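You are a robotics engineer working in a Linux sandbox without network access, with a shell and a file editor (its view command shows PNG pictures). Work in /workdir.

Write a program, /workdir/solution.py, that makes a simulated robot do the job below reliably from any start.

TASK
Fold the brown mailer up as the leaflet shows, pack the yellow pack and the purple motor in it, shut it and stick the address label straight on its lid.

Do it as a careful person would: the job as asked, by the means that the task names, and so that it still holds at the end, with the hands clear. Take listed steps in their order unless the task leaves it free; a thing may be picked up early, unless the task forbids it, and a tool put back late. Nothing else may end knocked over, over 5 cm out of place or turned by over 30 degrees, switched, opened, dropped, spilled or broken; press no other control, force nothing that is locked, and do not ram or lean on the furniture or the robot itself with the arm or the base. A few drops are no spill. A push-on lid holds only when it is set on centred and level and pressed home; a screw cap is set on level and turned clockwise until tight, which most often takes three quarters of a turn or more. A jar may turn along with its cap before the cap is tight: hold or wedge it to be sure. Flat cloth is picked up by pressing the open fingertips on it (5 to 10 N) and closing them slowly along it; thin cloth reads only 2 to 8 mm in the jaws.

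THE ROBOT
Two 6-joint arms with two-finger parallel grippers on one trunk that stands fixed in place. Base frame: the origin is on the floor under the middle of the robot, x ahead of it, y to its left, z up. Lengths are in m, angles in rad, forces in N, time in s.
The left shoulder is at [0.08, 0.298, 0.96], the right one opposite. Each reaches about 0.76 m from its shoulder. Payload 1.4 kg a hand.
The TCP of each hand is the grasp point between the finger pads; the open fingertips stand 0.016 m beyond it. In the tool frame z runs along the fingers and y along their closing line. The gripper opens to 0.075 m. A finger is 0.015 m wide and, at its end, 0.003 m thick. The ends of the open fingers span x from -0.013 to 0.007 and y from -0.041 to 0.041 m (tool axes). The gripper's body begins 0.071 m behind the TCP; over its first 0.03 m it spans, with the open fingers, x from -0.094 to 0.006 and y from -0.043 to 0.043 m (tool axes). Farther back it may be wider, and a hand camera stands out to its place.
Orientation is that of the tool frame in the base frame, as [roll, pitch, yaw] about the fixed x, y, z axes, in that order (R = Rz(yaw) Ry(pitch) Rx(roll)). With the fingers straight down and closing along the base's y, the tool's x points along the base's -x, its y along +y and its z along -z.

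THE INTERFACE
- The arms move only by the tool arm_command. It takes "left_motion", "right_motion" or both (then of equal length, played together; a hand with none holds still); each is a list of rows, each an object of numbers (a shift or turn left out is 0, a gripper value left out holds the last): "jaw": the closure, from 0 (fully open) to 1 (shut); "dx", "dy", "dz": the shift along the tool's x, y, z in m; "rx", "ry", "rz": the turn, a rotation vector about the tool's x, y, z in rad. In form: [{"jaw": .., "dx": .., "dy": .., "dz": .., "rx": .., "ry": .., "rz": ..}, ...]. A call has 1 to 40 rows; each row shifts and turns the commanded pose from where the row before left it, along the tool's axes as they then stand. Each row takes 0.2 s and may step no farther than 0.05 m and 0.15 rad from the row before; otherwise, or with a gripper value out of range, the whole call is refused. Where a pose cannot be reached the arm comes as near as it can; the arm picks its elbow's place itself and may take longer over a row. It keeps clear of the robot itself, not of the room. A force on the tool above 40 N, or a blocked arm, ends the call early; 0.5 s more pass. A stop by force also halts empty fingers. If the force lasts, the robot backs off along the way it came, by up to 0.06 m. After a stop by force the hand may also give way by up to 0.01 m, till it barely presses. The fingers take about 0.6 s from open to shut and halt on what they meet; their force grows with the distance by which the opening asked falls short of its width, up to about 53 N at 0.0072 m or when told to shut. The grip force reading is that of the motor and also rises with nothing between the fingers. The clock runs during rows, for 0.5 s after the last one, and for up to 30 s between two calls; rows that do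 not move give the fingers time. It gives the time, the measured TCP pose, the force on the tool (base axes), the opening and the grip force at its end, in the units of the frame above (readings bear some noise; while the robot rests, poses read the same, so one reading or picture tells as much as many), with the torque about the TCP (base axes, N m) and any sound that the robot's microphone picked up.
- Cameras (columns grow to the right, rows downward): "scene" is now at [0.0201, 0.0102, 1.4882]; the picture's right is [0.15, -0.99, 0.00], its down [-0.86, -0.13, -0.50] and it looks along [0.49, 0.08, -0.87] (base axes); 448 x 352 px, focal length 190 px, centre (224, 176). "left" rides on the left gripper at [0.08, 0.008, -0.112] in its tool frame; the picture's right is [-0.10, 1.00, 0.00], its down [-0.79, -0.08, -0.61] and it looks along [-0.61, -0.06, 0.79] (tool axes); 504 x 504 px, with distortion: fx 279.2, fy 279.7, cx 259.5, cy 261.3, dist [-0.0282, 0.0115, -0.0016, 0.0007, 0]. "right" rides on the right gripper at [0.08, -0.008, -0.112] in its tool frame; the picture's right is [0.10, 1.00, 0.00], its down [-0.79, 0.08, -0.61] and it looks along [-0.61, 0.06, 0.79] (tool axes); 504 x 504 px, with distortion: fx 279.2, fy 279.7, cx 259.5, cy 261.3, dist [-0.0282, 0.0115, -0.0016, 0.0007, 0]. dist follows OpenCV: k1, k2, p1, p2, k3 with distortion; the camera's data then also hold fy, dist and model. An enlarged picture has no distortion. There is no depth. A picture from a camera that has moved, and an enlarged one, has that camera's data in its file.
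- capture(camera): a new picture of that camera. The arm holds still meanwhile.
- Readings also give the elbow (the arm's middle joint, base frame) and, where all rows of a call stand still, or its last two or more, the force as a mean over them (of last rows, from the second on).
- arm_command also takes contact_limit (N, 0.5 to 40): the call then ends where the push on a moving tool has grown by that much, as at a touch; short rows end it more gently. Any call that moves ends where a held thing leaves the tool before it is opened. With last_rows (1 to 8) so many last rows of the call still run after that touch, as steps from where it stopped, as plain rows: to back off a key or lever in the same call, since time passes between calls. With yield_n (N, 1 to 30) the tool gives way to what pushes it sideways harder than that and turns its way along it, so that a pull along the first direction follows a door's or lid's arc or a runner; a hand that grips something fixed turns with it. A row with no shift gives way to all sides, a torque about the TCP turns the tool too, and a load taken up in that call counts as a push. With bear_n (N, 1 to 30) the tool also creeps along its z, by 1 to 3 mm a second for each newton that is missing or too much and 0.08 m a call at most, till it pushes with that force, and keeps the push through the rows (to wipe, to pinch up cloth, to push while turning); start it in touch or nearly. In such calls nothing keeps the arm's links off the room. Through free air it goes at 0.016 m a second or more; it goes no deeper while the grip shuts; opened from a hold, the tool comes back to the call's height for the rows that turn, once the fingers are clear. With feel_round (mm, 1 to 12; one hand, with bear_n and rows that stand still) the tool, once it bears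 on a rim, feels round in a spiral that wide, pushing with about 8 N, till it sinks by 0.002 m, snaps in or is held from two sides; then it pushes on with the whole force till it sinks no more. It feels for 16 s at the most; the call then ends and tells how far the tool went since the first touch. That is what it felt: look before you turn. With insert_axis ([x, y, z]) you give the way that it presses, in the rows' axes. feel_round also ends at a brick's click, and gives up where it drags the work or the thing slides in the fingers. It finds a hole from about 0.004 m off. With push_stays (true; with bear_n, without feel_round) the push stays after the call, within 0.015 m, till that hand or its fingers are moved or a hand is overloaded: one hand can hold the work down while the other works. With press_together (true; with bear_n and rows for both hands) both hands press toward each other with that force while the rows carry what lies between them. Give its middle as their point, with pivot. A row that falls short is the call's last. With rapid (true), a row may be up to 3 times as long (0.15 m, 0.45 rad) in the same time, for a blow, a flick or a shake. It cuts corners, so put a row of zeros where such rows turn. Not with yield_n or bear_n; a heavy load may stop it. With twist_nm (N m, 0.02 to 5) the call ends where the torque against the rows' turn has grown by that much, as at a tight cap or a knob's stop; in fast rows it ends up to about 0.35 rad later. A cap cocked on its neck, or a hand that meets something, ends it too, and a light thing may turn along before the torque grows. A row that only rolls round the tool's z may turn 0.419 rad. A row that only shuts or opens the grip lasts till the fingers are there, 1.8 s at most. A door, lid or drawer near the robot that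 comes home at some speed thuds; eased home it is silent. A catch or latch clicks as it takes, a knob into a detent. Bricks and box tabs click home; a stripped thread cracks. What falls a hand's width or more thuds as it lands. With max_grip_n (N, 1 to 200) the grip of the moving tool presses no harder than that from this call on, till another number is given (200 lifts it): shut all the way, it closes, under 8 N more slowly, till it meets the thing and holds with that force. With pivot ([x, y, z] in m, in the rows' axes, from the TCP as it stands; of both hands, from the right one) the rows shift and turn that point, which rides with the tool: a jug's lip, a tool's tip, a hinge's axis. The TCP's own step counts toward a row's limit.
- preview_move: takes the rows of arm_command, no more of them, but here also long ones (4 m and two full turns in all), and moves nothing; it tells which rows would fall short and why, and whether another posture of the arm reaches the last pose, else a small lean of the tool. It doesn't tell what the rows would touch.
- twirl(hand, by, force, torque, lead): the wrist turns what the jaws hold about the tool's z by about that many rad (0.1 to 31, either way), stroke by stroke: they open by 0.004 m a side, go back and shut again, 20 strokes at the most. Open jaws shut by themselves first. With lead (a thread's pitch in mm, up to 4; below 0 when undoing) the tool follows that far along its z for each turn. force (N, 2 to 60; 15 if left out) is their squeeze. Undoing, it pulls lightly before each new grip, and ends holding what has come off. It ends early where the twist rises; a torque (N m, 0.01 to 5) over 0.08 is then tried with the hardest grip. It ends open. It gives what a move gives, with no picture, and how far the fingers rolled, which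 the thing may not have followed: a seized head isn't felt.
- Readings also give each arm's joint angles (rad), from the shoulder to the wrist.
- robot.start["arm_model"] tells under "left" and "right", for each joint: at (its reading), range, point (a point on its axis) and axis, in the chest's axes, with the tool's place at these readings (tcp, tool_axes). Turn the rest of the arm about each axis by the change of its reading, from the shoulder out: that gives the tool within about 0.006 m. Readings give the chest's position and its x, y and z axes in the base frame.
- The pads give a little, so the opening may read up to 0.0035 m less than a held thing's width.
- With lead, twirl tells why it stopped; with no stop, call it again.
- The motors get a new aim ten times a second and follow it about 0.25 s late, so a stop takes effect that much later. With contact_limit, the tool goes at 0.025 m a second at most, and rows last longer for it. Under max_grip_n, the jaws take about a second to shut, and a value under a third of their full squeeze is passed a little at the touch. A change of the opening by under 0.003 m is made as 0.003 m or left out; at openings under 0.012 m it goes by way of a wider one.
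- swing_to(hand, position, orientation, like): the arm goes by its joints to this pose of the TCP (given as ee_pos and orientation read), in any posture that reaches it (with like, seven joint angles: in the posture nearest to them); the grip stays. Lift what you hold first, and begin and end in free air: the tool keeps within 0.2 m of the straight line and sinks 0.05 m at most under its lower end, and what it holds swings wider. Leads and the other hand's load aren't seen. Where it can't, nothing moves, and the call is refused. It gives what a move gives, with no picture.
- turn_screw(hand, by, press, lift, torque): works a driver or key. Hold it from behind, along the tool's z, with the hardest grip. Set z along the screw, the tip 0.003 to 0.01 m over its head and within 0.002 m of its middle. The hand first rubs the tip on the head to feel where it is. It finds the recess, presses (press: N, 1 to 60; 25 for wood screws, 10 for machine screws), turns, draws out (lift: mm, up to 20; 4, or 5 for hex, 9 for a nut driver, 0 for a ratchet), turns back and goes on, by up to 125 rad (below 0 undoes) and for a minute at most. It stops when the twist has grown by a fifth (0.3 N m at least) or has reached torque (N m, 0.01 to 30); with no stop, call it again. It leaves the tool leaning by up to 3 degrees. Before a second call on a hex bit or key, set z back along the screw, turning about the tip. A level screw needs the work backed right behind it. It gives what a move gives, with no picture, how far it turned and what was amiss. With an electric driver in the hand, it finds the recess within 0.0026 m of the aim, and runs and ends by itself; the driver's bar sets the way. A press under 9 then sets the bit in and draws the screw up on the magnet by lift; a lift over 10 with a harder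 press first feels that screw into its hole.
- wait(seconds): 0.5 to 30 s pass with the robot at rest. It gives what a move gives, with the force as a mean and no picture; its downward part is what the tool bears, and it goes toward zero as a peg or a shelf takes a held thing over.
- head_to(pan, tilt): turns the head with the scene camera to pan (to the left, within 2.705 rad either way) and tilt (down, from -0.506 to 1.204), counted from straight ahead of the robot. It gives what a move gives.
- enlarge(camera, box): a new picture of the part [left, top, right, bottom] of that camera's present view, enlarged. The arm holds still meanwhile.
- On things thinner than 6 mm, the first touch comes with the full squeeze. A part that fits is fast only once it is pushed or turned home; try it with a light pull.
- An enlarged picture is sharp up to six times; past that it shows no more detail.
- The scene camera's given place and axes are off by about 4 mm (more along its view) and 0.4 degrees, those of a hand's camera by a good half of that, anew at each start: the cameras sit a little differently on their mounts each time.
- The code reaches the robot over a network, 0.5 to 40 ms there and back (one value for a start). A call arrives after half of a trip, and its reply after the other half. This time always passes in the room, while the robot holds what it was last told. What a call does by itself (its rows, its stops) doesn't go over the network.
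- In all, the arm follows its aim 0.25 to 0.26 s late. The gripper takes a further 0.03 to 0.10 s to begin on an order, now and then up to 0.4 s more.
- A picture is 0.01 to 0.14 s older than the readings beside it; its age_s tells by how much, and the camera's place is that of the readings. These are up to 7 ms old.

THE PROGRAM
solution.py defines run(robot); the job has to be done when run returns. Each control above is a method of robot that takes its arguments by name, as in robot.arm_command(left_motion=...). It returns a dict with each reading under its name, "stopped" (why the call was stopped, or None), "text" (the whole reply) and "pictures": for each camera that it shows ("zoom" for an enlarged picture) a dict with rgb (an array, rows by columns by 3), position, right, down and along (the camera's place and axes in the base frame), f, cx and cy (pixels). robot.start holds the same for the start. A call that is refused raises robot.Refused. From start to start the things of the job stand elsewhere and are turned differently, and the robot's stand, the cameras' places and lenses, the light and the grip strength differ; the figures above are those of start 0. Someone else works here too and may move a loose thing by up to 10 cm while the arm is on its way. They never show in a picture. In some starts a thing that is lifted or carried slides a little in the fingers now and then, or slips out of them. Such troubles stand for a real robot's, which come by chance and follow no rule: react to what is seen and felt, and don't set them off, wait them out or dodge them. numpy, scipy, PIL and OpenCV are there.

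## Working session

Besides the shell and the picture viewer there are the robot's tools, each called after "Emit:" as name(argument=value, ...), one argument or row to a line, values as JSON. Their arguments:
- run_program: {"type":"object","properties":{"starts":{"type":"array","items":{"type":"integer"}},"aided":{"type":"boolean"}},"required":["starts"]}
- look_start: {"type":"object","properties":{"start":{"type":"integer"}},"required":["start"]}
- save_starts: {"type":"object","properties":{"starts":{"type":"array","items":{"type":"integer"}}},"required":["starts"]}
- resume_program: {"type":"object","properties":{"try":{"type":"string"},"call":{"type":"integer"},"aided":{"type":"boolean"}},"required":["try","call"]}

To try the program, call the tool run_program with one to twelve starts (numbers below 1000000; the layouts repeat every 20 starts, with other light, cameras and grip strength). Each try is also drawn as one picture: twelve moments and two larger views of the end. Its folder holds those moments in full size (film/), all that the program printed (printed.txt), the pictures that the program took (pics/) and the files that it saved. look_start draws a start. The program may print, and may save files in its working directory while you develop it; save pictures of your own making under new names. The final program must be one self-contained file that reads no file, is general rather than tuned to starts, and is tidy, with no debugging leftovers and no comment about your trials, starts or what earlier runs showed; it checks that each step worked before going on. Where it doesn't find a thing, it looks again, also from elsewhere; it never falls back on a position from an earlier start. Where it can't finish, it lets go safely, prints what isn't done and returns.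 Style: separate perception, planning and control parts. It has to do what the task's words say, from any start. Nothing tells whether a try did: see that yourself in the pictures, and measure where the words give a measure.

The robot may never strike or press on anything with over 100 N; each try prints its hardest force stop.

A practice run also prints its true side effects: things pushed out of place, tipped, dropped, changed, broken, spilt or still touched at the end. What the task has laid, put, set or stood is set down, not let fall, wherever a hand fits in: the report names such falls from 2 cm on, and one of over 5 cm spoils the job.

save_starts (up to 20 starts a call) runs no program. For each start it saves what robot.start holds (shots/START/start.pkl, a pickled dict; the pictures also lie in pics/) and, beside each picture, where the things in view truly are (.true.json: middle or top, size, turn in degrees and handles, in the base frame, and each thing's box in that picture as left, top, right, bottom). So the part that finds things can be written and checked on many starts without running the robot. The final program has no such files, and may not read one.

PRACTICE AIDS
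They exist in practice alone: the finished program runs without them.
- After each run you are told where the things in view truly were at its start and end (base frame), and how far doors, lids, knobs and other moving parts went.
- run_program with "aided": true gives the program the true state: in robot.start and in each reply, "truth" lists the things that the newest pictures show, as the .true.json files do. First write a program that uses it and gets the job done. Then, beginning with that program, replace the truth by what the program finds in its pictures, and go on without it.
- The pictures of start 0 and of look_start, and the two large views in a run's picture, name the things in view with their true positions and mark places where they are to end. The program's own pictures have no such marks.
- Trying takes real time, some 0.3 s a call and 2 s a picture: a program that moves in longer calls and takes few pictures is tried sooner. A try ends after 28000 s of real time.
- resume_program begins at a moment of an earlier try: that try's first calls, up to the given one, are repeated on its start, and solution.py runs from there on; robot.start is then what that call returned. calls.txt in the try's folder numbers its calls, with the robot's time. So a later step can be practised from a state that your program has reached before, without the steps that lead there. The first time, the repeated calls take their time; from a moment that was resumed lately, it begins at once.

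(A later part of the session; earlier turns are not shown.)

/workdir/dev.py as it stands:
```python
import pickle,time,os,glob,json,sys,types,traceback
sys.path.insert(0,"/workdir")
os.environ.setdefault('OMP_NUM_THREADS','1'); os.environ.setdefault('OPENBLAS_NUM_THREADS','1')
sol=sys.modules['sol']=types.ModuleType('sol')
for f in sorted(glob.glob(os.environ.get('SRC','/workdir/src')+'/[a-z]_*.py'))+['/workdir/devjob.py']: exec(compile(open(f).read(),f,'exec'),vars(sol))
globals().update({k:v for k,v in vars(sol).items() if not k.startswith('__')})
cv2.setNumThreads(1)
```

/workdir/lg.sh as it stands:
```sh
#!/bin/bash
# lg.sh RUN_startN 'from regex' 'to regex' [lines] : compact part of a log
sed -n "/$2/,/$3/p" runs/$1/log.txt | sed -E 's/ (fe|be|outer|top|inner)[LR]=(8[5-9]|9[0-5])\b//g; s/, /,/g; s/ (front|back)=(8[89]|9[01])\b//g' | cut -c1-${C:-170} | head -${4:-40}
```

```bash
cd /workdir && grep -B9 -A1 'missed the pack' runs/091_start53001/log.txt | sed -E 's/ (fe|be|outer|top|inner)[LR]=[0-9]+//g' | cut -c1-200; sed -n '/def fold_ear/,/def set_back/p' src/i_steps.py; C=200 ./lg.sh 091_start53022 'STEP set_back_wall 68' 'STEP roll_side' 90 | grep 'STEP\|look\| 1[0-3] c\|plan fold' | sed -E 's/\| pack.*//; s/hold_u.*hold_flip=[^ ]*//' | cut -c1-190
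```

```text
  TROUBLE Postponed 
  look p324 530 -38 -89.8 front=88 back=88 lid=5 wingR=-5  | pack 551 143 60 (-3 -2 1) motor 593 307 1 (3 -2 -1) feeder 488 -378 -90 (0 2 -0)
STEP pack pack try 0 call 325 t=677
  close p326 pack 553 144 58 (-1 -2 -1) motor 593 307 1 (3 -2 -1) feeder 488 -378 -90 (0 2 -0)
  plan move the pack left quarter=3.75 tilt=27.5 lean=2.47 turn=0 about=-0.559 room -2 cost 172 1s 
     1 c329 l o68 e[2, -5, 6] F[5, -2, 1] | 542 -33 -90.0 front=90 back=90
  confirm 0.03 p330
     2 c333 l o68 e[32, 3, 35] F[3, 3, 8] | 539 -29 -92.0 tip=19 front=90 back=90
     3 c335 l o0 e[7, -4, 13] F[-2, 1, 4] | 528 -36 -101.0 front=90 back=90
  TROUBLE Trouble the jaws missed the pack
  look p343 506 -41 -96.1 front=88 back=88 lid=5(!0) wingR=-5  | pack 550 143 63 (-2 -3 4) motor 593 307 2 (3 -3 0) feeder 487 -378 -90 (-0 2 -0)
    def fold_ear(self, wall, tag, top=156):
        """Pushes an ear in until it nearly lies on its wall, so that it springs back to square."""
        scene, name = self.scene.laid_flat(), wall + "_ear" + tag
        side, end = 1 if tag == "R" else -1, 1 if wall == "back" else -1
        angles = np.linspace(scene.angles[name] - 10, top, 8)
        leant, pushed = scene.angles["back"], min(scene.angles["back"] + 11, 86)
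        parts = [part * (side, end) for part in (rectangle(0.105, 0.127, 0.0545, 0.082 if wall == "back" else 0.099),
                                                 rectangle(0.06, 0.095, 0.0515, 0.1165), rectangle(0.08, 0.127, 0.092, 0.105))]

        def script_of(hand, v, heading, tilt, roll, last_heading, last_tilt, last_roll, turn_at, **hold):
            def at(angle, load=0.0):
                stance = between((heading, tilt, roll), (last_heading, last_tilt, last_roll), np.clip(0.5 + (angle - turn_at) / 130, 0, 1))
                then = scene.but(front=88, back=np.interp(angle, [-10, 20, 80, 130], [leant + 4, pushed, pushed, 66]), **{name: angle})
                risen = np.interp(angle, [35, 90], [-0.006, 0.003]) * (wall == "back")
                return sweeping(then.panel(name), OUTLINES[name], side * 0.115, end * (v + risen), scene.box[:3, :3] @ aim(*stance), load * 2.6,
                                parts[:2 + (wall == "back")])
            s = Script(hand, scene, [name])
            _, release = self.hold_front(s, at(angles[0]).backed(0.06), **hold)
            self.sweep(s, name, at, angles, 0.07, 2, lambda angle: [{"back": back} for back in ((91, leant + 6) if angle < 110 else (60,)) if wall == "back"])
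            release()
            return s

        self.perform(self.plan("fold the " + name, script_of, lambda hand: dict(
            **self.HOLD_FRONT, **self.stance(hand, tilt=(0, 58)), **self.stance(hand, "last_"), turn_at=(50, 100),
            v=(0.066, 0.07) if wall == "back" else (0.067, 0.074)),
            lambda v, heading, roll, last_heading, last_roll, tilt, last_tilt, **_:
            0.05 * v + 1e-5 * (abs(heading - last_heading) + abs(roll - last_roll) + tilt + last_tilt), [HANDS[side > 0]]))

    def set_back_wall(self, goal):
STEP set_back_wall 68 try 0 call 153 t=338
     11 c162 r o0 e[-1,2,-3] F[1,0,0] l o36 e[-1,0,-3] F[1,0,-1] | 434 50 -40.0 front=84 back=68 beL=-14 beR=-14
  look p164 437 48 -39.9 front=83 back=67 beL=-17 beR=-14  
STEP fold_ear back L try 0 call 165 t=365
  plan fold the back_earL left  heading=348 tilt=58 roll=238 last_heading=385 last_tilt=32.3 last_roll=64.9 turn_at=55.7 v=0.07 room -1 cost 139 9s 
  plan fold the back_earL left  heading=352 tilt=58 roll=253 last_heading=384 last_tilt=43.6 last_roll=131 turn_at=56.1 v=0.0699 room -2 cost 106 11s ELSEW
  look p176 436 46 -39.3 front=84 back=85 wingL=43 beR=-14 outerR=5 topR=-4 innerR=-5  
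STEP set_back_wall 68 try 1 call 177 t=416
     11 c186 r o0 e[0,1,-4] F[1,1,-1] l o36 e[-1,1,-3] F[0,0,-1] | 430 47 -39.0 front=84 back=68 wingL=43 beR=-14
  look p188 434 45 -39.2 front=84 back=66 outerL=4 wingL=43 beR=-13 outerR=6 topR=-5 innerR=-5  
STEP fold_ear back L try 1 call 189 t=444
  plan fold the back_earL left  heading=334 tilt=24.9 roll=298 last_heading=410 last_tilt=48 last_roll=295 turn_at=50.9 v=0.0673 room -6 cost 140 9s 
  plan fold the back_earL left  heading=325 tilt=35.2 roll=303 last_heading=416 last_tilt=48 last_roll=303 turn_at=50.3 v=0.0673 room -2 cost 60 12s ELSEWHE
  look p194 434 45 -39.2 front=84 back=66 outerL=5 wingL=43 beR=-14 outerR=6 topR=-5 innerR=-5  
STEP fold_ear back L try 2 call 195 t=470
  plan fold the back_earL left  heading=280 tilt=54.5 roll=193 last_heading=385 last_tilt=48 last_roll=303 turn_at=69.4 v=0.066 room -1 cost 142 9s 
  plan fold the back_earL left  heading=330 tilt=55.8 roll=233 last_heading=416 last_tilt=48 last_roll=303 turn_at=52.7 v=0.0664 room -2 cost 57 12s ELSEWHERE 
  look p206 434 43 -39.5 front=84 back=65 outerL=5 wingL=43 beR=-14 outerR=6 topR=-6 innerR=-6  
STEP fold_ear back R try 0 call 207 t=519
  plan fold the back_earR right  heading=64.4 tilt=57.7 roll=-117 last_heading=3.27 last_tilt=21.2 last_roll=24.1 turn_at=64.4 v=0.0694 room -37 cost 2000 2s 
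  plan fold the back_earR right  heading=190 tilt=42.7 roll=-109 last_heading=140 last_tilt=48 last_roll=-146 turn_at=66.6 v=0.0693 room 7 cost 36 10s ELSEWHER
  look p220 497 94 -96.7 front=82 back=69 wingL=42 beR=-13  
STEP fold_ear back R try 0 call 221 t=552
  plan fold the back_earR right  heading=186 tilt=42.2 roll=-111 last_heading=136 last_tilt=47.9 last_roll=-134 turn_at=53.9 v=0.07 room 10 cost 21 7s 
  look p232 497 95 -96.4 front=82 back=66 wingL=42 beR=81  
STEP fold_ear front L try 0 call 233 t=586
  plan fold the front_earL left  heading=-16.4 tilt=12.3 roll=-18 last_heading=-20.9 last_tilt=42.4 last_roll=-18.2 turn_at=100 v=0.0739 room 18 cost 7 4s 
     11 c241 l o0 e[-8,-1,0] F[1,0,1] r o3 e[0,-1,3] F[-1,-2,12] | 493 96 -97.0 back=67 feL=167 beR=83
  look p244 497 94 -96.4 front=82 back=66 wingL=42 beR=81  
STEP fold_ear front R try 0 call 245 t=614
  plan fold the front_earR right  heading=195 tilt=32.4 roll=42.7 last_heading=197 last_tilt=39.2 last_roll=16.4 turn_at=80.8 v=0.0724 room 18 cost 7 4s 
     11 c253 r o0 e[-13,0,1] F[1,-1,1] l o3 e[0,0,2] F[-1,0,13] | 493 97 -97.0 back=68 feR=163 beR=83
  look p256 497 96 -96.3 front=81 back=66 wingL=42 beR=80  
STEP set_back_wall 87 try 0 call 257 t=644
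     11 c266 r o0 e[0,0,-1] F[0,0,0] l o35 e[-2,0,-3] F[-1,0,-1] | 493 97 -96.0 front=83 wingL=42 beR=83
  look p268 497 95 -95.9 front=81 back=87 wingL=43 beR=80  
STEP fold_ear back R try 1 call 269 t=668
  plan fold the back_earR right  heading=133 tilt=48.1 roll=-1.98 last_heading=145 last_tilt=42.1 last_roll=-2.45 turn_at=60.4 v=0.0687 room 6 cost 37 7s 
  plan fold the back_earR right  heading=157 tilt=58 roll=12.1 last_heading=145 last_tilt=44 last_roll=1.14 turn_at=80.5 v=0.0689 room 7 cost 26 9s ELSEWHE
```

```bash
cd /workdir && ls && wc -l src/*.py && cat solution.py && cat loader.py
```

```text
a.txt
allplan.py
b.txt
build.py
ca.py
cal3.pkl
cal9.pkl
col.py
col2.pkl
col2.py
col3.npy
col3.py
dev.py
devjob.py
dry.py
e1.py
e2.py
e3.py
e4.py
e5.py
e6.py
ear.sh
ed.py
errors72.pkl
exp.py
final.py
it.py
kin.py
last.sh
lg.sh
loader.py
log.txt
mont.py
mv.py
o1.txt
o2.txt
o3.py
o4.py
o5.py
o6.py
o7.py
old
ov.sh
pics
pv.py
replan.py
runs
sc.py
shots
sol_dev.py
sol_main.py
solution.py
src
src_v1
src_v2
src_v3
src_v4
src_v5
src_v6
src_v7
src_v8
st.sh
start0
sx.sh
t10.py
t11.py
t12.py
t13.py
t14.py
t15.py
t16.py
t17.py
t18.py
t19.py
t2.py
t20.py
t3.py
t4.py
t5.py
t6.py
t7.py
t8.py
t9.py
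tl.py
top.py
tv.py
v
vis0.py
vt.py
why.py
wing.sh
zm.py
   148 src/a_geom.py
   123 src/b_arm.py
    63 src/c_box.py
   369 src/d_see.py
   223 src/e_clear.py
   257 src/f_plan.py
   104 src/g_moves.py
   239 src/h_ctrl.py
   849 src/i_steps.py
   315 src/j_job.py
  2690 total
exec(open('/workdir/loader.py').read())
_shut=Job.shut_lid
def mode(s): return int(s.scene.floor*1e7)%4
def fail(): raise Trouble('forced abort')
def shut_lid(s):
    Job.trace=('shut_lid','open_lid') if mode(s)<2 else ()
    if mode(s)<2 and s.attempt==0:
        _perform=s.perform
        def perform(script):
            if len(script.stages)>12:
                if mode(s)==0:
                    for st in script.stages[5:8]: w=st.ways[script.hand]; w.opening=w.opening+0.024; w.T=shifted(w.T,-0.012*s.scene.box[:3,1])
                else: script.stages[6].check=fail
                log('  FORCED',mode(s))
            _perform(script)
        s.perform=perform
    try: _shut(s)
    finally: vars(s).pop('perform',None)
Job.shut_lid=shut_lid
exec(open('/workdir/dev.py').read())
Job.stop=staticmethod(lambda j,key: j.attempt>=4 or j.hands.reading['t']>2300)
def run(robot): dev_run(robot)
```

```bash
cd /workdir && cat src/j_job.py
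```

```text
# ======================================================================================
# The job as a whole
# ======================================================================================
BENCH_HEIGHT = 0.75        # only a first guess: the size of the blank in the picture gives the true one
WITHIN_REACH = block((0.17, -0.55, BENCH_HEIGHT), (0.85, 0.62, BENCH_HEIGHT))
HEAD_TURNS = ((0.0, 1.05), (0.35, 0.95), (-0.3, 0.95))
MOST_ATTEMPTS = 5
SHUT = 84                  # degrees of the lid, as seen
TUCK_STOP = 96             # degrees from which a wing stops the tuck flap as that is bent over


class Job(Steps):
    """Looks, does the first step that is not yet done, and looks again."""

    def __init__(self, robot):
        self.arms = {hand: Arm(robot.start, hand) for hand in HANDS}
        self.hands = Hands(robot, self.arms)
        self.eyes = Eyes(self.hands)
        self.scene = Scene(pose([0.4, 0, BENCH_HEIGHT]), {}, {}, BENCH_HEIGHT)
        self.attempt, self.attempts, self.relocations, self.hints = 0, Counter(), Counter(), {}
        self.done, self.script, self.label, self.label_grip = set(), None, None, {}

    # ---- getting ready ---------------------------------------------------------------
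    def aside(self, hand):
        """Where a hand is out of the way. Its jaws stay as they are, so that they take nothing along."""
        return Way(pose([0.26, 0.56 if hand == "left" else -0.48, BENCH_HEIGHT + 0.21], DOWN), self.hands.way[hand].opening)

    def clear_view(self):
        away = {hand: self.aside(hand) for hand in HANDS if np.linalg.norm((self.hands.pose(hand) - self.aside(hand).T)[:3, 3]) > 0.05}
        if away:
            self.hands.travel(away, self.scene)
        for hand in HANDS:
            self.hands.make_sure(hand)

    def prepare(self):
        """Finds everything and calibrates the hands on the blank, which has to lie still meanwhile."""
        calibrated = set()
        for pan, tilt in HEAD_TURNS:
            try:
                self.clear_view()
                if not calibrated:
                    self.survey()
                for hand in 2 * HANDS:
                    if hand not in calibrated and self.calibrate(hand) & self.lay_still():
                        calibrated.add(hand)
                if len(calibrated) == 2:
                    return
            except Trouble as trouble:
                self.noticed(trouble)
                self.eyes.turn_head(pan, tilt)
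        raise Trouble("the flat mailer was not found")

    def lay_still(self):
        """Whether the flat blank still lies where it was found."""
        before = self.scene
        self.look()
        box = self.scene.laid_flat().box
        still = np.abs(apply(box, EDGE_POINT) - apply(before.box, EDGE_POINT)).max() < 0.003
        self.scene = self.scene.but(before.box if still else box, **before.angles)
        return still

    def survey(self):
        """Finds the board and the flat blank, which also shows how the head's camera is tilted."""
        self.eyes.board = None
        self.eyes.board = find_board(self.eyes.zoom(WITHIN_REACH, 0), BENCH_HEIGHT)
        if self.eyes.board is None:
            raise Trouble("the board is not in sight")
        overview = self.eyes.zoom(self.eyes.board, 0.03)
        box = mailer_at(centred(overview, varied(state_of(self.scene), ["yaw"], np.arange(0, 360, 6)), BENCH_HEIGHT)[None], BENCH_HEIGHT)[0][0]
        view = self.eyes.zoom(apply(box, EDGE_POINT), 0.04)
        box = box @ twist(fit_blank(view, lambda x: box @ twist(x), np.array([0.015, 0.015, 0.01, 0.015, 0.015, 0.06]), 24))
        floor = box[2, 3]
        level = pose(box[:3, 3], rot(Z * yaw_of(box)))
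        self.eyes.mount = self.eyes.mount @ inv(view.T) @ level @ inv(box) @ view.T
        overview.T = level @ inv(box) @ overview.T
        self.eyes.board = find_board(overview, floor)
        self.scene = Scene(level, {}, {}, floor, self.eyes.board)
        for name in SIZES:
            self.find(name, overview)

    def calibrate(self, hand):
        """Shows the blank to a hand's camera from several postures, to learn where that hand truly is."""
        arm, taken, sights = self.arms[hand], [], []

        def sighted(q, view, camera, reach):
            tool = arm.true_pose(q) @ arm.mount
            view.T = tool @ camera
            with suppress(Trouble):
                x = fit_blank(view, lambda x: tool @ inv(twist(x)) @ inv(tool) @ self.scene.box, np.repeat([0.02, 0.07], 3), reach)
                return [(q, tool @ twist(x))]
            return []

        for q in viewpoints(arm, self.scene, self.hands.limb(other_than(hand)), *self.eyes.from_hand(hand)):
            with suppress(NoRoom):
                self.hands.travel({hand: Way(arm.true_pose(q))}, self.scene)
                self.hands.wait(0.5)
                taken.append((arm.solve(self.hands.pose_as_read(hand)), *self.eyes.from_hand(hand)))
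                sights += sighted(*taken[-1], 16 if len(sights) > 1 else 48)
                if sights:
                    arm.calibrate(*zip(*sights))
        sights = [sight for shot in taken for sight in sighted(*shot, 16)]
        return len(sights) >= 5 and arm.calibrate(*zip(*sights)) < 0.003

    # ---- looking ---------------------------------------------------------------------
    def doubts(self, worked):
        """How far each part of the mailer's state may well differ from what is expected after work on these folds."""
        doubt = {**dict.fromkeys(FOLDS, 4.0), "x": 0.01, "y": 0.01, "yaw": 5, "lid": 0.5, "tuck": 1.0}
        doubt["tip"] = 0.3 if "back" in self.done else 15
        if "L" in self.done and "R" in self.done:
            doubt.update({name: 0.3 for name in FOLDS if "ear" in name}, front=1, back=1, lid=2, tuck=4)
        return {**doubt, **dict.fromkeys(worked, 20.0)}

    def view_mailer(self):
        P = np.vstack(list(self.scene.points.values()))
        return self.eyes.zoom(np.vstack([P, P.mean(0) + 0.15 * (X + Y), P.mean(0) - 0.15 * (X + Y)]), 0.05)

    def look(self, worked=(), or_else=()):
        """Brings the scene up to date, starting from what is expected or else from these scenes."""
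        self.clear_view()
        for _ in range(2):
            before, view = self.scene, self.view_mailer()
            seen = max((follow_mailer(view, scene, self.doubts(worked)) for scene in (before, *or_else)), key=lambda found: found[1])[0]
            self.scene = before.with_mailer_moved(seen.box @ inv(before.box)).but(**seen.angles)
            if np.linalg.norm((seen.box - before.box)[:2, 3]) < 0.04:
                break
        outside = [name for name in SIZES if not (self.scene.holds(name) and (self.scene.angles["lid"] > 30 or self.find(name, view)))]
        overview = self.eyes.zoom(self.scene.board, 0.03)
        for name in outside:
            self.find(name, overview)
        if self.scene.angles["lid"] > 60:
            lid = apply(self.scene.panel("lid"), PANEL_CORNERS["lid"])
            self.label = find_label(view, lid[:, 2].mean() + CARD / 2, lid, False)

    def find(self, name, view):
        if name == "feeder":
            T = None if "label" in self.done else find_label(view, self.scene.floor - CARD / 2 - FEEDER_BODY[:, 2].min(), self.scene.board)
            T = T if T is None else T @ inv(LABEL_ON_FEEDER)
        else:
            T = find_item(view, name, self.scene)
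        if T is not None:
            self.scene = self.scene.placed(name, T)
        return T is not None

    def find_closely(self, name):
        """Looks at a thing from near by; where it does not show, from other places too."""
        for turn in (None, *HEAD_TURNS):
            if name in self.scene.blocks and self.find(name, self.eyes.zoom(self.scene.blocks[name][0][None, :3, 3], 0.09)):
                return
            if turn:
                self.eyes.turn_head(*turn)
            self.find(name, self.eyes.zoom(self.scene.board, 0.1))
        raise Trouble(f"the {name} is not in sight")

    def check_unmoved(self):
        """With the hands near: the board must not show where the mailer should be."""
        view = self.view_mailer()
        inside = (cv2.erode(np.uint8(mailer_mask(view, self.scene)), np.ones((11, 11))) > 0) & ~view.hidden
        self.bare = (view.green & inside).sum() / (inside.sum() + 1000)
        if self.bare > 0.04:
            raise Postponed("the mailer has been moved")

    def confirm(self, hand, name, T):
        """Just before the grip: the hand's camera must show the thing where it is expected."""
        view, size = self.eyes.from_hand(hand)[0], SIZES[name]
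        corners, colour = {"pack": (block(-size / 2, size / 2), view.yellow | (view.card > 0.5)), "motor": (MOTOR_BODY, view.purple),
                           "feeder": (apply(LABEL_ON_FEEDER, LABEL), view.white)}[name]
        expected = paint(colour.shape, [view.pixels(apply(T, corners))]) * ~view.hidden
        patches = blobs(colour & (cv2.dilate(expected, np.ones((25, 25))) > 0), 20)
        shown = paint(colour.shape, [np.vstack(patches)] if patches else [])
        self.bare = 1 - (shown * expected).sum() / (expected.sum() + 1)
        if self.bare > 0.5 + 0.1 * self.attempt:
            raise Postponed(f"the {name} has been moved")

    # ---- what comes next -------------------------------------------------------------
    def rolled(self, tag):
        return sum(self.scene.angles[part + tag] for part in SIDE_PARTS) > 235 and self.scene.angles["outer" + tag] > 80

    def astray(self, name):
        """Whether an item in the mailer lies so far from its place that the other one or the lid's flaps may not fit in."""
        u, v, _ = apply(inv(self.scene.box), self.scene.blocks[name][0][:3, 3])
        low, high = ITEMS[name]["span"]
        return max(low - u, u - high, SIZES[name][0] / 2 - 0.046 - v) > 0.002 * self.attempts["nudge", (name,)] ** 3

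    def next_fold(self):
        """The next step on the walls, its arguments and the folds that it works on; None when they stand."""
        angles, open_sides = self.scene.angles, [tag for tag in "LR" if not self.rolled(tag)]
        self.done -= {*open_sides, *["seated" + tag for tag in open_sides]}
        if len(open_sides) == 2:
            if angles["back"] > 84.5 - 2.5 * self.attempts["crease again"]:
                self.done.add("back")
            if angles["front"] < 33 or angles["back"] < 27:
                return self.begin, (), ("front", "back")
            if angles["front"] < (50 if "back" in self.done and self.attempts["crease_front", ()] else 70):
                return self.crease_front, (), ("front", "front_earL", "front_earR")
            if "back" not in self.done:
                return self.crease_back, (), ("back", "back_earL", "back_earR")
        for wall in ("back", "front"):
            for tag in open_sides:
                if angles[wall + "_ear" + tag] < (80 if self.attempts["fold_ear", (wall, tag)] < 2 and angles["outer" + tag] < 20 else 72):
                    if wall == "back" and len(open_sides) == 2 and angles["back"] > 78 + 3 * self.attempts["set_back_wall", (68,)] ** 2:
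                        return self.set_back_wall, (68,), ("back",)
                    return self.fold_ear, (wall, tag), (wall + "_ear" + tag, "back", "front")
        for tag in sorted("LR", key=lambda tag: (tag in open_sides, angles["wing" + tag] > 6)):
            if len(open_sides) == 2 and abs(angles["back"] - 88) > 2 + self.attempts["set_back_wall", (87,)] ** 2:
                return self.set_back_wall, (87,), ("back",)
            if tag in open_sides and angles["wing" + tag] > 6 + 5 * int(self.attempts["flatten_wing", (tag,)]) ** 2:
                return self.flatten_wing, (tag,), ("wing" + tag, "back")
            loose = tag not in self.done and self.done >= {"seatedL", "seatedR"} and self.attempts["roll_side", (tag,)] < 3
            if tag in open_sides or loose:
                return self.roll_side, (tag,), [part + tag for part in SIDE_PARTS]
            if "seated" + tag not in self.done and self.attempts["seat_side", (tag,)] < 3:
                return self.seat_side, (tag,), ()

    def next_step(self):
        angles = self.scene.angles
        if angles["lid"] < SHUT:
            if self.next_fold():
                return self.next_fold()
            for name in ITEMS:
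                if not self.scene.holds(name):
                    return self.pack, (name,), ()
                if angles["lid"] < 30 and self.astray(name):
                    return self.nudge, (name,), ()
            for tag in "LR":
                if angles["wing" + tag] < 88 - 7 * self.attempts["fold_wing", (tag,)]:
                    return self.fold_wing, (tag,), ("wing" + tag,)
            if angles["tuck"] < 40 and angles["lid"] < 20:
                if max(angles["wingL"], angles["wingR"]) < TUCK_STOP and self.attempts["fold_wing", ("L",)] < 2:
                    return self.fold_wing, ("L",), ("wingL",)
                return self.fold_tuck, (), ("tuck",)
            if 42 < angles["lid"] < 62 and self.attempts["open_lid", ()] < self.attempts["shut_lid", ()]:
                return self.open_lid, (), ("lid", "tuck")
            return self.shut_lid, (), ("lid", "tuck")
        if self.label is None:
            return self.stick_label, (), ()
        if "smoothed" not in self.done:
            return self.smooth_label, (), ()

    def begin(self):
        """Raises the front wall; if it lies out of reach, the blank is turned first."""
        for top in (77, 71):
            try:
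                return self.raise_front(top)
            except NoRoom:
                if self.script:
                    raise
        self.turn_blank()
        raise Postponed

    def work(self):
        while self.next_step():
            step, arguments, worked = self.next_step()
            key = step.__name__, arguments
            self.attempt, self.script, before = int(self.attempts[key]), None, self.scene
            self.starting(key)
            if self.attempt >= MOST_ATTEMPTS:
                raise Trouble("the step " + key[0].replace("_", " ") + " fails again and again")
            or_else = [before.but(lid=lid, tuck=65) for lid in (20, 45) if "lid" in worked]
            try:
                step(*arguments)
                self.attempts[key] += 1
            except Trouble as trouble:
                self.noticed(trouble)
                self.attempts[key] += 0.25 if isinstance(trouble, Postponed) else 1
                worked = [*worked, *(name for name in FOLDS if name in str(trouble).split())]
                or_else = [before, *or_else] if self.script else []
                self.let_go()
            try:
                self.look(worked, or_else)
            except Trouble as trouble:
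                self.noticed(trouble)
                self.let_go()
                self.clear_view()
                self.scene, expected = before, self.scene
                self.look(FOLDS, [expected])

    def left_undone(self):
        """The parts of the job that the last look does not show done."""
        scene = self.scene
        straight = self.label is not None and abs(np.sin(yaw_of(inv(scene.box) @ self.label))) < sin(8)
        done = {"folding the mailer up": self.rolled("L") and self.rolled("R"),
                **{"packing the " + name: scene.holds(name) for name in ITEMS},
                "shutting the lid": scene.angles["lid"] >= SHUT, "sticking the label on straight": straight and "smoothed" in self.done}
        return [part for part in done if not done[part]]

    def let_go(self):
        """Eases off, opens the jaws and draws the hands back, the one that holds the mailer last."""
        script = self.script or Script(HANDS[0], self.scene)
        for hand in (script.hand, other_than(script.hand)):
            here = Way(self.hands.pose(hand), 0 if self.label_grip else min(self.hands.opening(hand) + script.release, FULL_OPENING))
            near = self.scene.room(self.hands.limb(hand), tips_may_touch=False)[0] < 0.012 or here.T[2, 3] < self.scene.floor + 0.04
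            for w in (here, here.backed(0.04).moved(0.005 * Z), here.backed(0.08).moved(0.02 * Z))[:3 if near else 1]:
                with suppress(Trouble):
                    self.hands.go(hand, w, step=0.012)
            with suppress(Trouble):
                self.hands.go(hand, self.hands.way[hand], max_grip_n=200)


def report(trouble):
    if str(trouble):
        print("Trouble:", trouble)


def run(robot):
    job = Job(robot)
    try:
        job.prepare()
        job.work()
    except Exception as trouble:
        report(trouble)
        job.let_go()
    undone = job.left_undone()
    print("Not done: " + "; ".join(undone) if undone else "The mailer is packed, shut and labelled.")
```

```bash
cd /workdir && cp loader.py solution.py && sed -n 1,175p src/i_steps.py
```

```text
# ======================================================================================
# The job, step by step
# ======================================================================================
class Steps:
    def plan(self, what, script_of, ranges_of, dislike=None, hands=HANDS, movable=True):
        """The script for a piece of work, with the working hand and the values that leave the most room.

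        Where it is much easier with the mailer elsewhere, the mailer is taken there instead."""
        def best(elsewhere):
            plans = [Plan(self.arms, self.scene, script_of, hand, ranges_of(hand), dislike, self.attempt,
                          self.hints.get((what, hand, self.attempt)), elsewhere) for hand in hands]
            self.hints.update({(what, plan.hand, self.attempt): plan.values for plan in plans})
            return self.chosen(what, min(plans, key=lambda plan: plan.cost), elsewhere)

        here = best(False)
        if movable and here.room < 0.008 + 0.004 * self.attempt and self.relocations[what, self.attempt] < 1 + 2 * (here.room < 0):
            there = best(True)
            if there.cost < 0.7 * here.cost and there.room > -0.002:
                self.relocations[what, self.attempt] += 1
                self.carry(there.move)
                raise Postponed
        if here.room < -0.002 - 0.0015 * self.attempt:
            raise NoRoom("no room to " + what)
        return script_of(here.hand, **here.values)

    def perform(self, script):
        self.script = script
        self.hands.sounds.clear()
        self.hands.travel(script.stages[0].ways, self.scene, script.stages[0].load)
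        self.check_unmoved()
        legs = []
        stages = [stage for stage in script.stages[1:] if stage.step]
        for stage in stages:
            if stage.free:
                self.hands.travel({hand: w for hand, w in stage.ways.items() if w is not self.hands.way[hand]}, stage.scene, stage.load)
                continue
            legs.append((stage.ways, stage.step))
            if stage.pause is not None or stage.settle or stage is stages[-1]:
                self.hands.follow(legs, **({"max_grip_n": stage.grip} if stage.grip else {}))
                legs, self.scene = [], stage.scene
                if stage.settle:
                    self.hands.settle(script.hand)
                if stage.pause:
                    self.hands.wait(stage.pause)
                self.note(stage)
                if stage.check:
                    stage.check()

    def home_bearing(self, hand):
        """The direction from the mailer to an arm's foot, in the mailer's frame."""
        u, v, _ = apply(inv(self.scene.box), self.arms[hand].base)
        return np.degrees(np.arctan2(v, u))

    def stance(self, hand, prefix="", tilt=(0, 48)):
        """Ranges of heading, tilt and roll that suit an arm."""
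        home = self.home_bearing(hand)
        return {prefix + "heading": (home + 50, home + 310), prefix + "tilt": tilt, prefix + "roll": (home - 125, home + 125)}

    def pin(self, hand, tilt=(-35, 48)):
        """Ranges of heading and tilt for the hand that holds the card down while this one works."""
        home = self.home_bearing(other_than(hand))
        return {"hold_heading": (home + 55, home + 305), "hold_tilt": tilt}

    def gape(self):
        """How wide the jaws come round the front wall, whose place is less sure while the blank can tip."""
        return 0.036 if "back" in self.done else 0.056

    def arrived(self, hand, within, otherwise):
        def check():
            if np.linalg.norm(self.hands.miss(hand)) > within:
                raise Trouble(otherwise)
        return check

    def gripped(self, hand, what):
        def check():
            if self.hands.opening(hand) < 0.0012:
                raise Trouble(f"the jaws missed the {what}")
        return check

    # ---- front and back wall ---------------------------------------------------------
    def raise_front(self, top):
        """Pins the back wall and lifts the front edge with a pad: once, to leave it clear of the board, and once more,
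        until the wall slides into the jaws. Then bends both creases far enough for a finger to get under the walls."""
        scene = self.scene.laid_flat()
        forward, start, kink = scene.box[:3, 1], max(scene.angles["back"], 0), max(scene.angles["front"], 0)
        flat, rest = start < 6 and kink < 15, top / 2

        def tipped(tip, front):
            return scene.but(scene.box @ turn_about(BACK_CREASE, -X * rad(tip)), back=tip, front=front)

        def script_of(hand, scoop_u, tilt, u, flip, skew, hold_u, hold_v, hold_heading, hold_tilt):
            def scoop(tip, squeeze=0.0, depth=0.0, leant=0.0, opening=0.06):
                R = scene.box[:3, :3] @ rot(vec(rad(tilt), 0, 0)) @ aim(180, leant * skew, 90 + 90 * np.sign(flip))
                return scooping(tipped(tip, 0 if flat else kink), scoop_u, R, opening, squeeze, min(tip / 8, 1.4, squeeze), depth)

            def bending(tip, angle, force=(0, 0, 0)):
                then = tipped(tip, angle)
                return pinching(then.panel("front"), place, 90 + skew, flip).pushing(then.box[:3, :3] @ force), None, then

            def scoop_up():
                first, depth = (0, 0) if flat else (start, 0.01)
                ledge = scene.on_board(apply(scene.box, vec(scoop_u, -0.1165, 0))) + (0 if flat else PLENTY)
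                before = scoop(first, 0, depth).moved(-np.clip(ledge / 2, 0.0065, 0.009)[..., None] * forward)
                self.press_flat(s, before.moved(0.03 * Z), hold, 20, "back")
                s.add(before.moved(0.002 * Z), step=0.012)
                s.ways[hand].room = ledge - 0.012
                if flat:
                    s.via(before.pushing(-8 * Z), pause=0, check=lambda: self.hands.touch_down(hand))
                    s.via(before.pushing(-3 * Z))
                    s.via(scoop(0).pushing(forward - 4 * Z), step=0.004)
                    s.via(scoop(0).pushing(7 * forward - 5 * Z), hold.pushing(-20 * Z - 3 * forward), pause=0)
                    for tip in (0, 1, 4, 10, 20):
                        s.add(scoop(tip, 7), None, tipped(tip, 0), step=0.012, weighed=tip == 10)
                    s.add(scoop(34, 7), None, tipped(34, 0), step=0.012, pause=0)
                    s.via(scoop(20, 3), step=0.03)
                    s.via(scoop(14).moved(-0.012 * forward))
                    s.via(before.moved(0.001 * Z), None, tipped(0, 0))
                    s.via(before.pushing(-3 * Z), pause=0)
                    s.via(scoop(0).pushing(3 * forward - 3 * Z), step=0.004)
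                s.via(scoop(first, 6, depth), step=0.004, pause=0)
                for tip in np.linspace(first, max(40 - kink, first), 5):
                    s.via(scoop(tip, 6, depth, np.interp(tip, [first + 10, first + 60], [0, 0.8])), step=0.015)
                last = max(56 - kink, first)
                s.add(scoop(last, 4, 0.016, 0.75, 0.04), None, tipped(last, kink), step=0.012, pause=0)
                s.add(bending(58, 24)[0].opened(0.02), hold.pushing(-16 * Z), tipped(58, 24), step=0.012, pause=0)
                s.via(*bending(58, 24), pause=0.5, check=self.gripped(hand, "front wall"))

            def take_standing_wall():
                grip = bending(start, min(kink, 100 - start))[0]
                self.press_flat(s, grip.opened(0.06).backed(0.06), hold, 20, "back")
                s.add(grip.opened(0.06), pause=0)
                s.via(grip, pause=0.5, check=self.gripped(hand, "front wall"))
                s.add(*bending(58, 34), step=0.015)

            place = vec(u, -0.094, 0)
            hold = straddling(scene.box, hold_u, hold_v + 0.032 * abs(cos(hold_heading)) - TIP_HALF_WIDTH * abs(sin(hold_heading)),
                              hold_heading, hold_tilt)
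            s = Script(hand, tipped(start, kink), ["front", "front_earL", "front_earR"])
            (scoop_up if kink < 35 else take_standing_wall)()
            s.add(*bending(top, 16, 2.4 * Z), step=0.03, pause=6)
            s.via(*bending(55, 22), step=0.03)
            s.via(None, hold)
            s.add(None, hold.backed(0.02), pause=0)
            s.via(None, self.aside(other_than(hand)).opened(0.02), free=True)
            s.via(*bending(40, 42), step=0.03)
            s.add(*bending(20, 62), step=0.03)
            for angle in (80, 94):
                then = scene.but(back=rest, front=angle)
                s.add(pinching(then.panel("front"), place, 90 + skew, flip).pushing(-3 * Z), None, then, step=0.03)
            s.stages[-1].pause = 2
            done = pinching(scene.but(front=75).panel("front"), place, 90 + skew, flip)
            s.via(done)
            s.via(done.opened(0.05))
            s.via(done.opened(0.05).backed(0.05), None, scene.but(back=rest, front=48), step=0.03)
            return s

        self.perform(self.plan("raise the front wall", script_of, lambda hand: dict(
            scoop_u=(-0.066, 0.066), tilt=(7, 9), u=(-0.062, 0.062), flip=(-1, 1), skew=(-48, 48), hold_u=(-0.068, 0.068), hold_v=(0.078, 0.108),
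            **self.pin(hand, (-35, 52))), lambda scoop_u, u, hold_u, skew, **_:
            0.15 * abs(scoop_u - hold_u) + 0.1 * abs(scoop_u - u) + 0.01 * (abs(u) < 0.028) + 0.01 * (abs(scoop_u) < 0.022) + 1e-4 * abs(skew), movable=False))

    def press_flat(self, script, work, hold, force, panel="base"):
        """Stages that set the holding fingers on a panel, which may stand tipped, and press it down."""
        pressed, ends = script.scene, apply(hold.T, [(0, y * hold.opening / 2, TIP[2]) for y in (-1, 1)])
        rise = apply(self.scene.panel(panel) @ inv(pressed.panel(panel)), ends) - ends
        rise = np.where(rise[..., 0, 2:] > rise[..., 1, 2:], rise[..., 0, :], rise[..., 1, :])
        script.add(work, hold.moved(rise + 0.03 * Z), self.scene)
        script.via(None, hold.moved(rise + 0.004 * Z), step=0.015)
        script.via(None, hold.moved(0.002 * Z), step=0.012)
        script.via(None, hold.pushing(-force * Z), pressed, pause=0)

    def sweep(self, script, name, at, angles, away, dwell, or_else=lambda angle: ()):
        """Stages in which shut fingers bend a crease through these angles, hold it there and let it spring back."""
```

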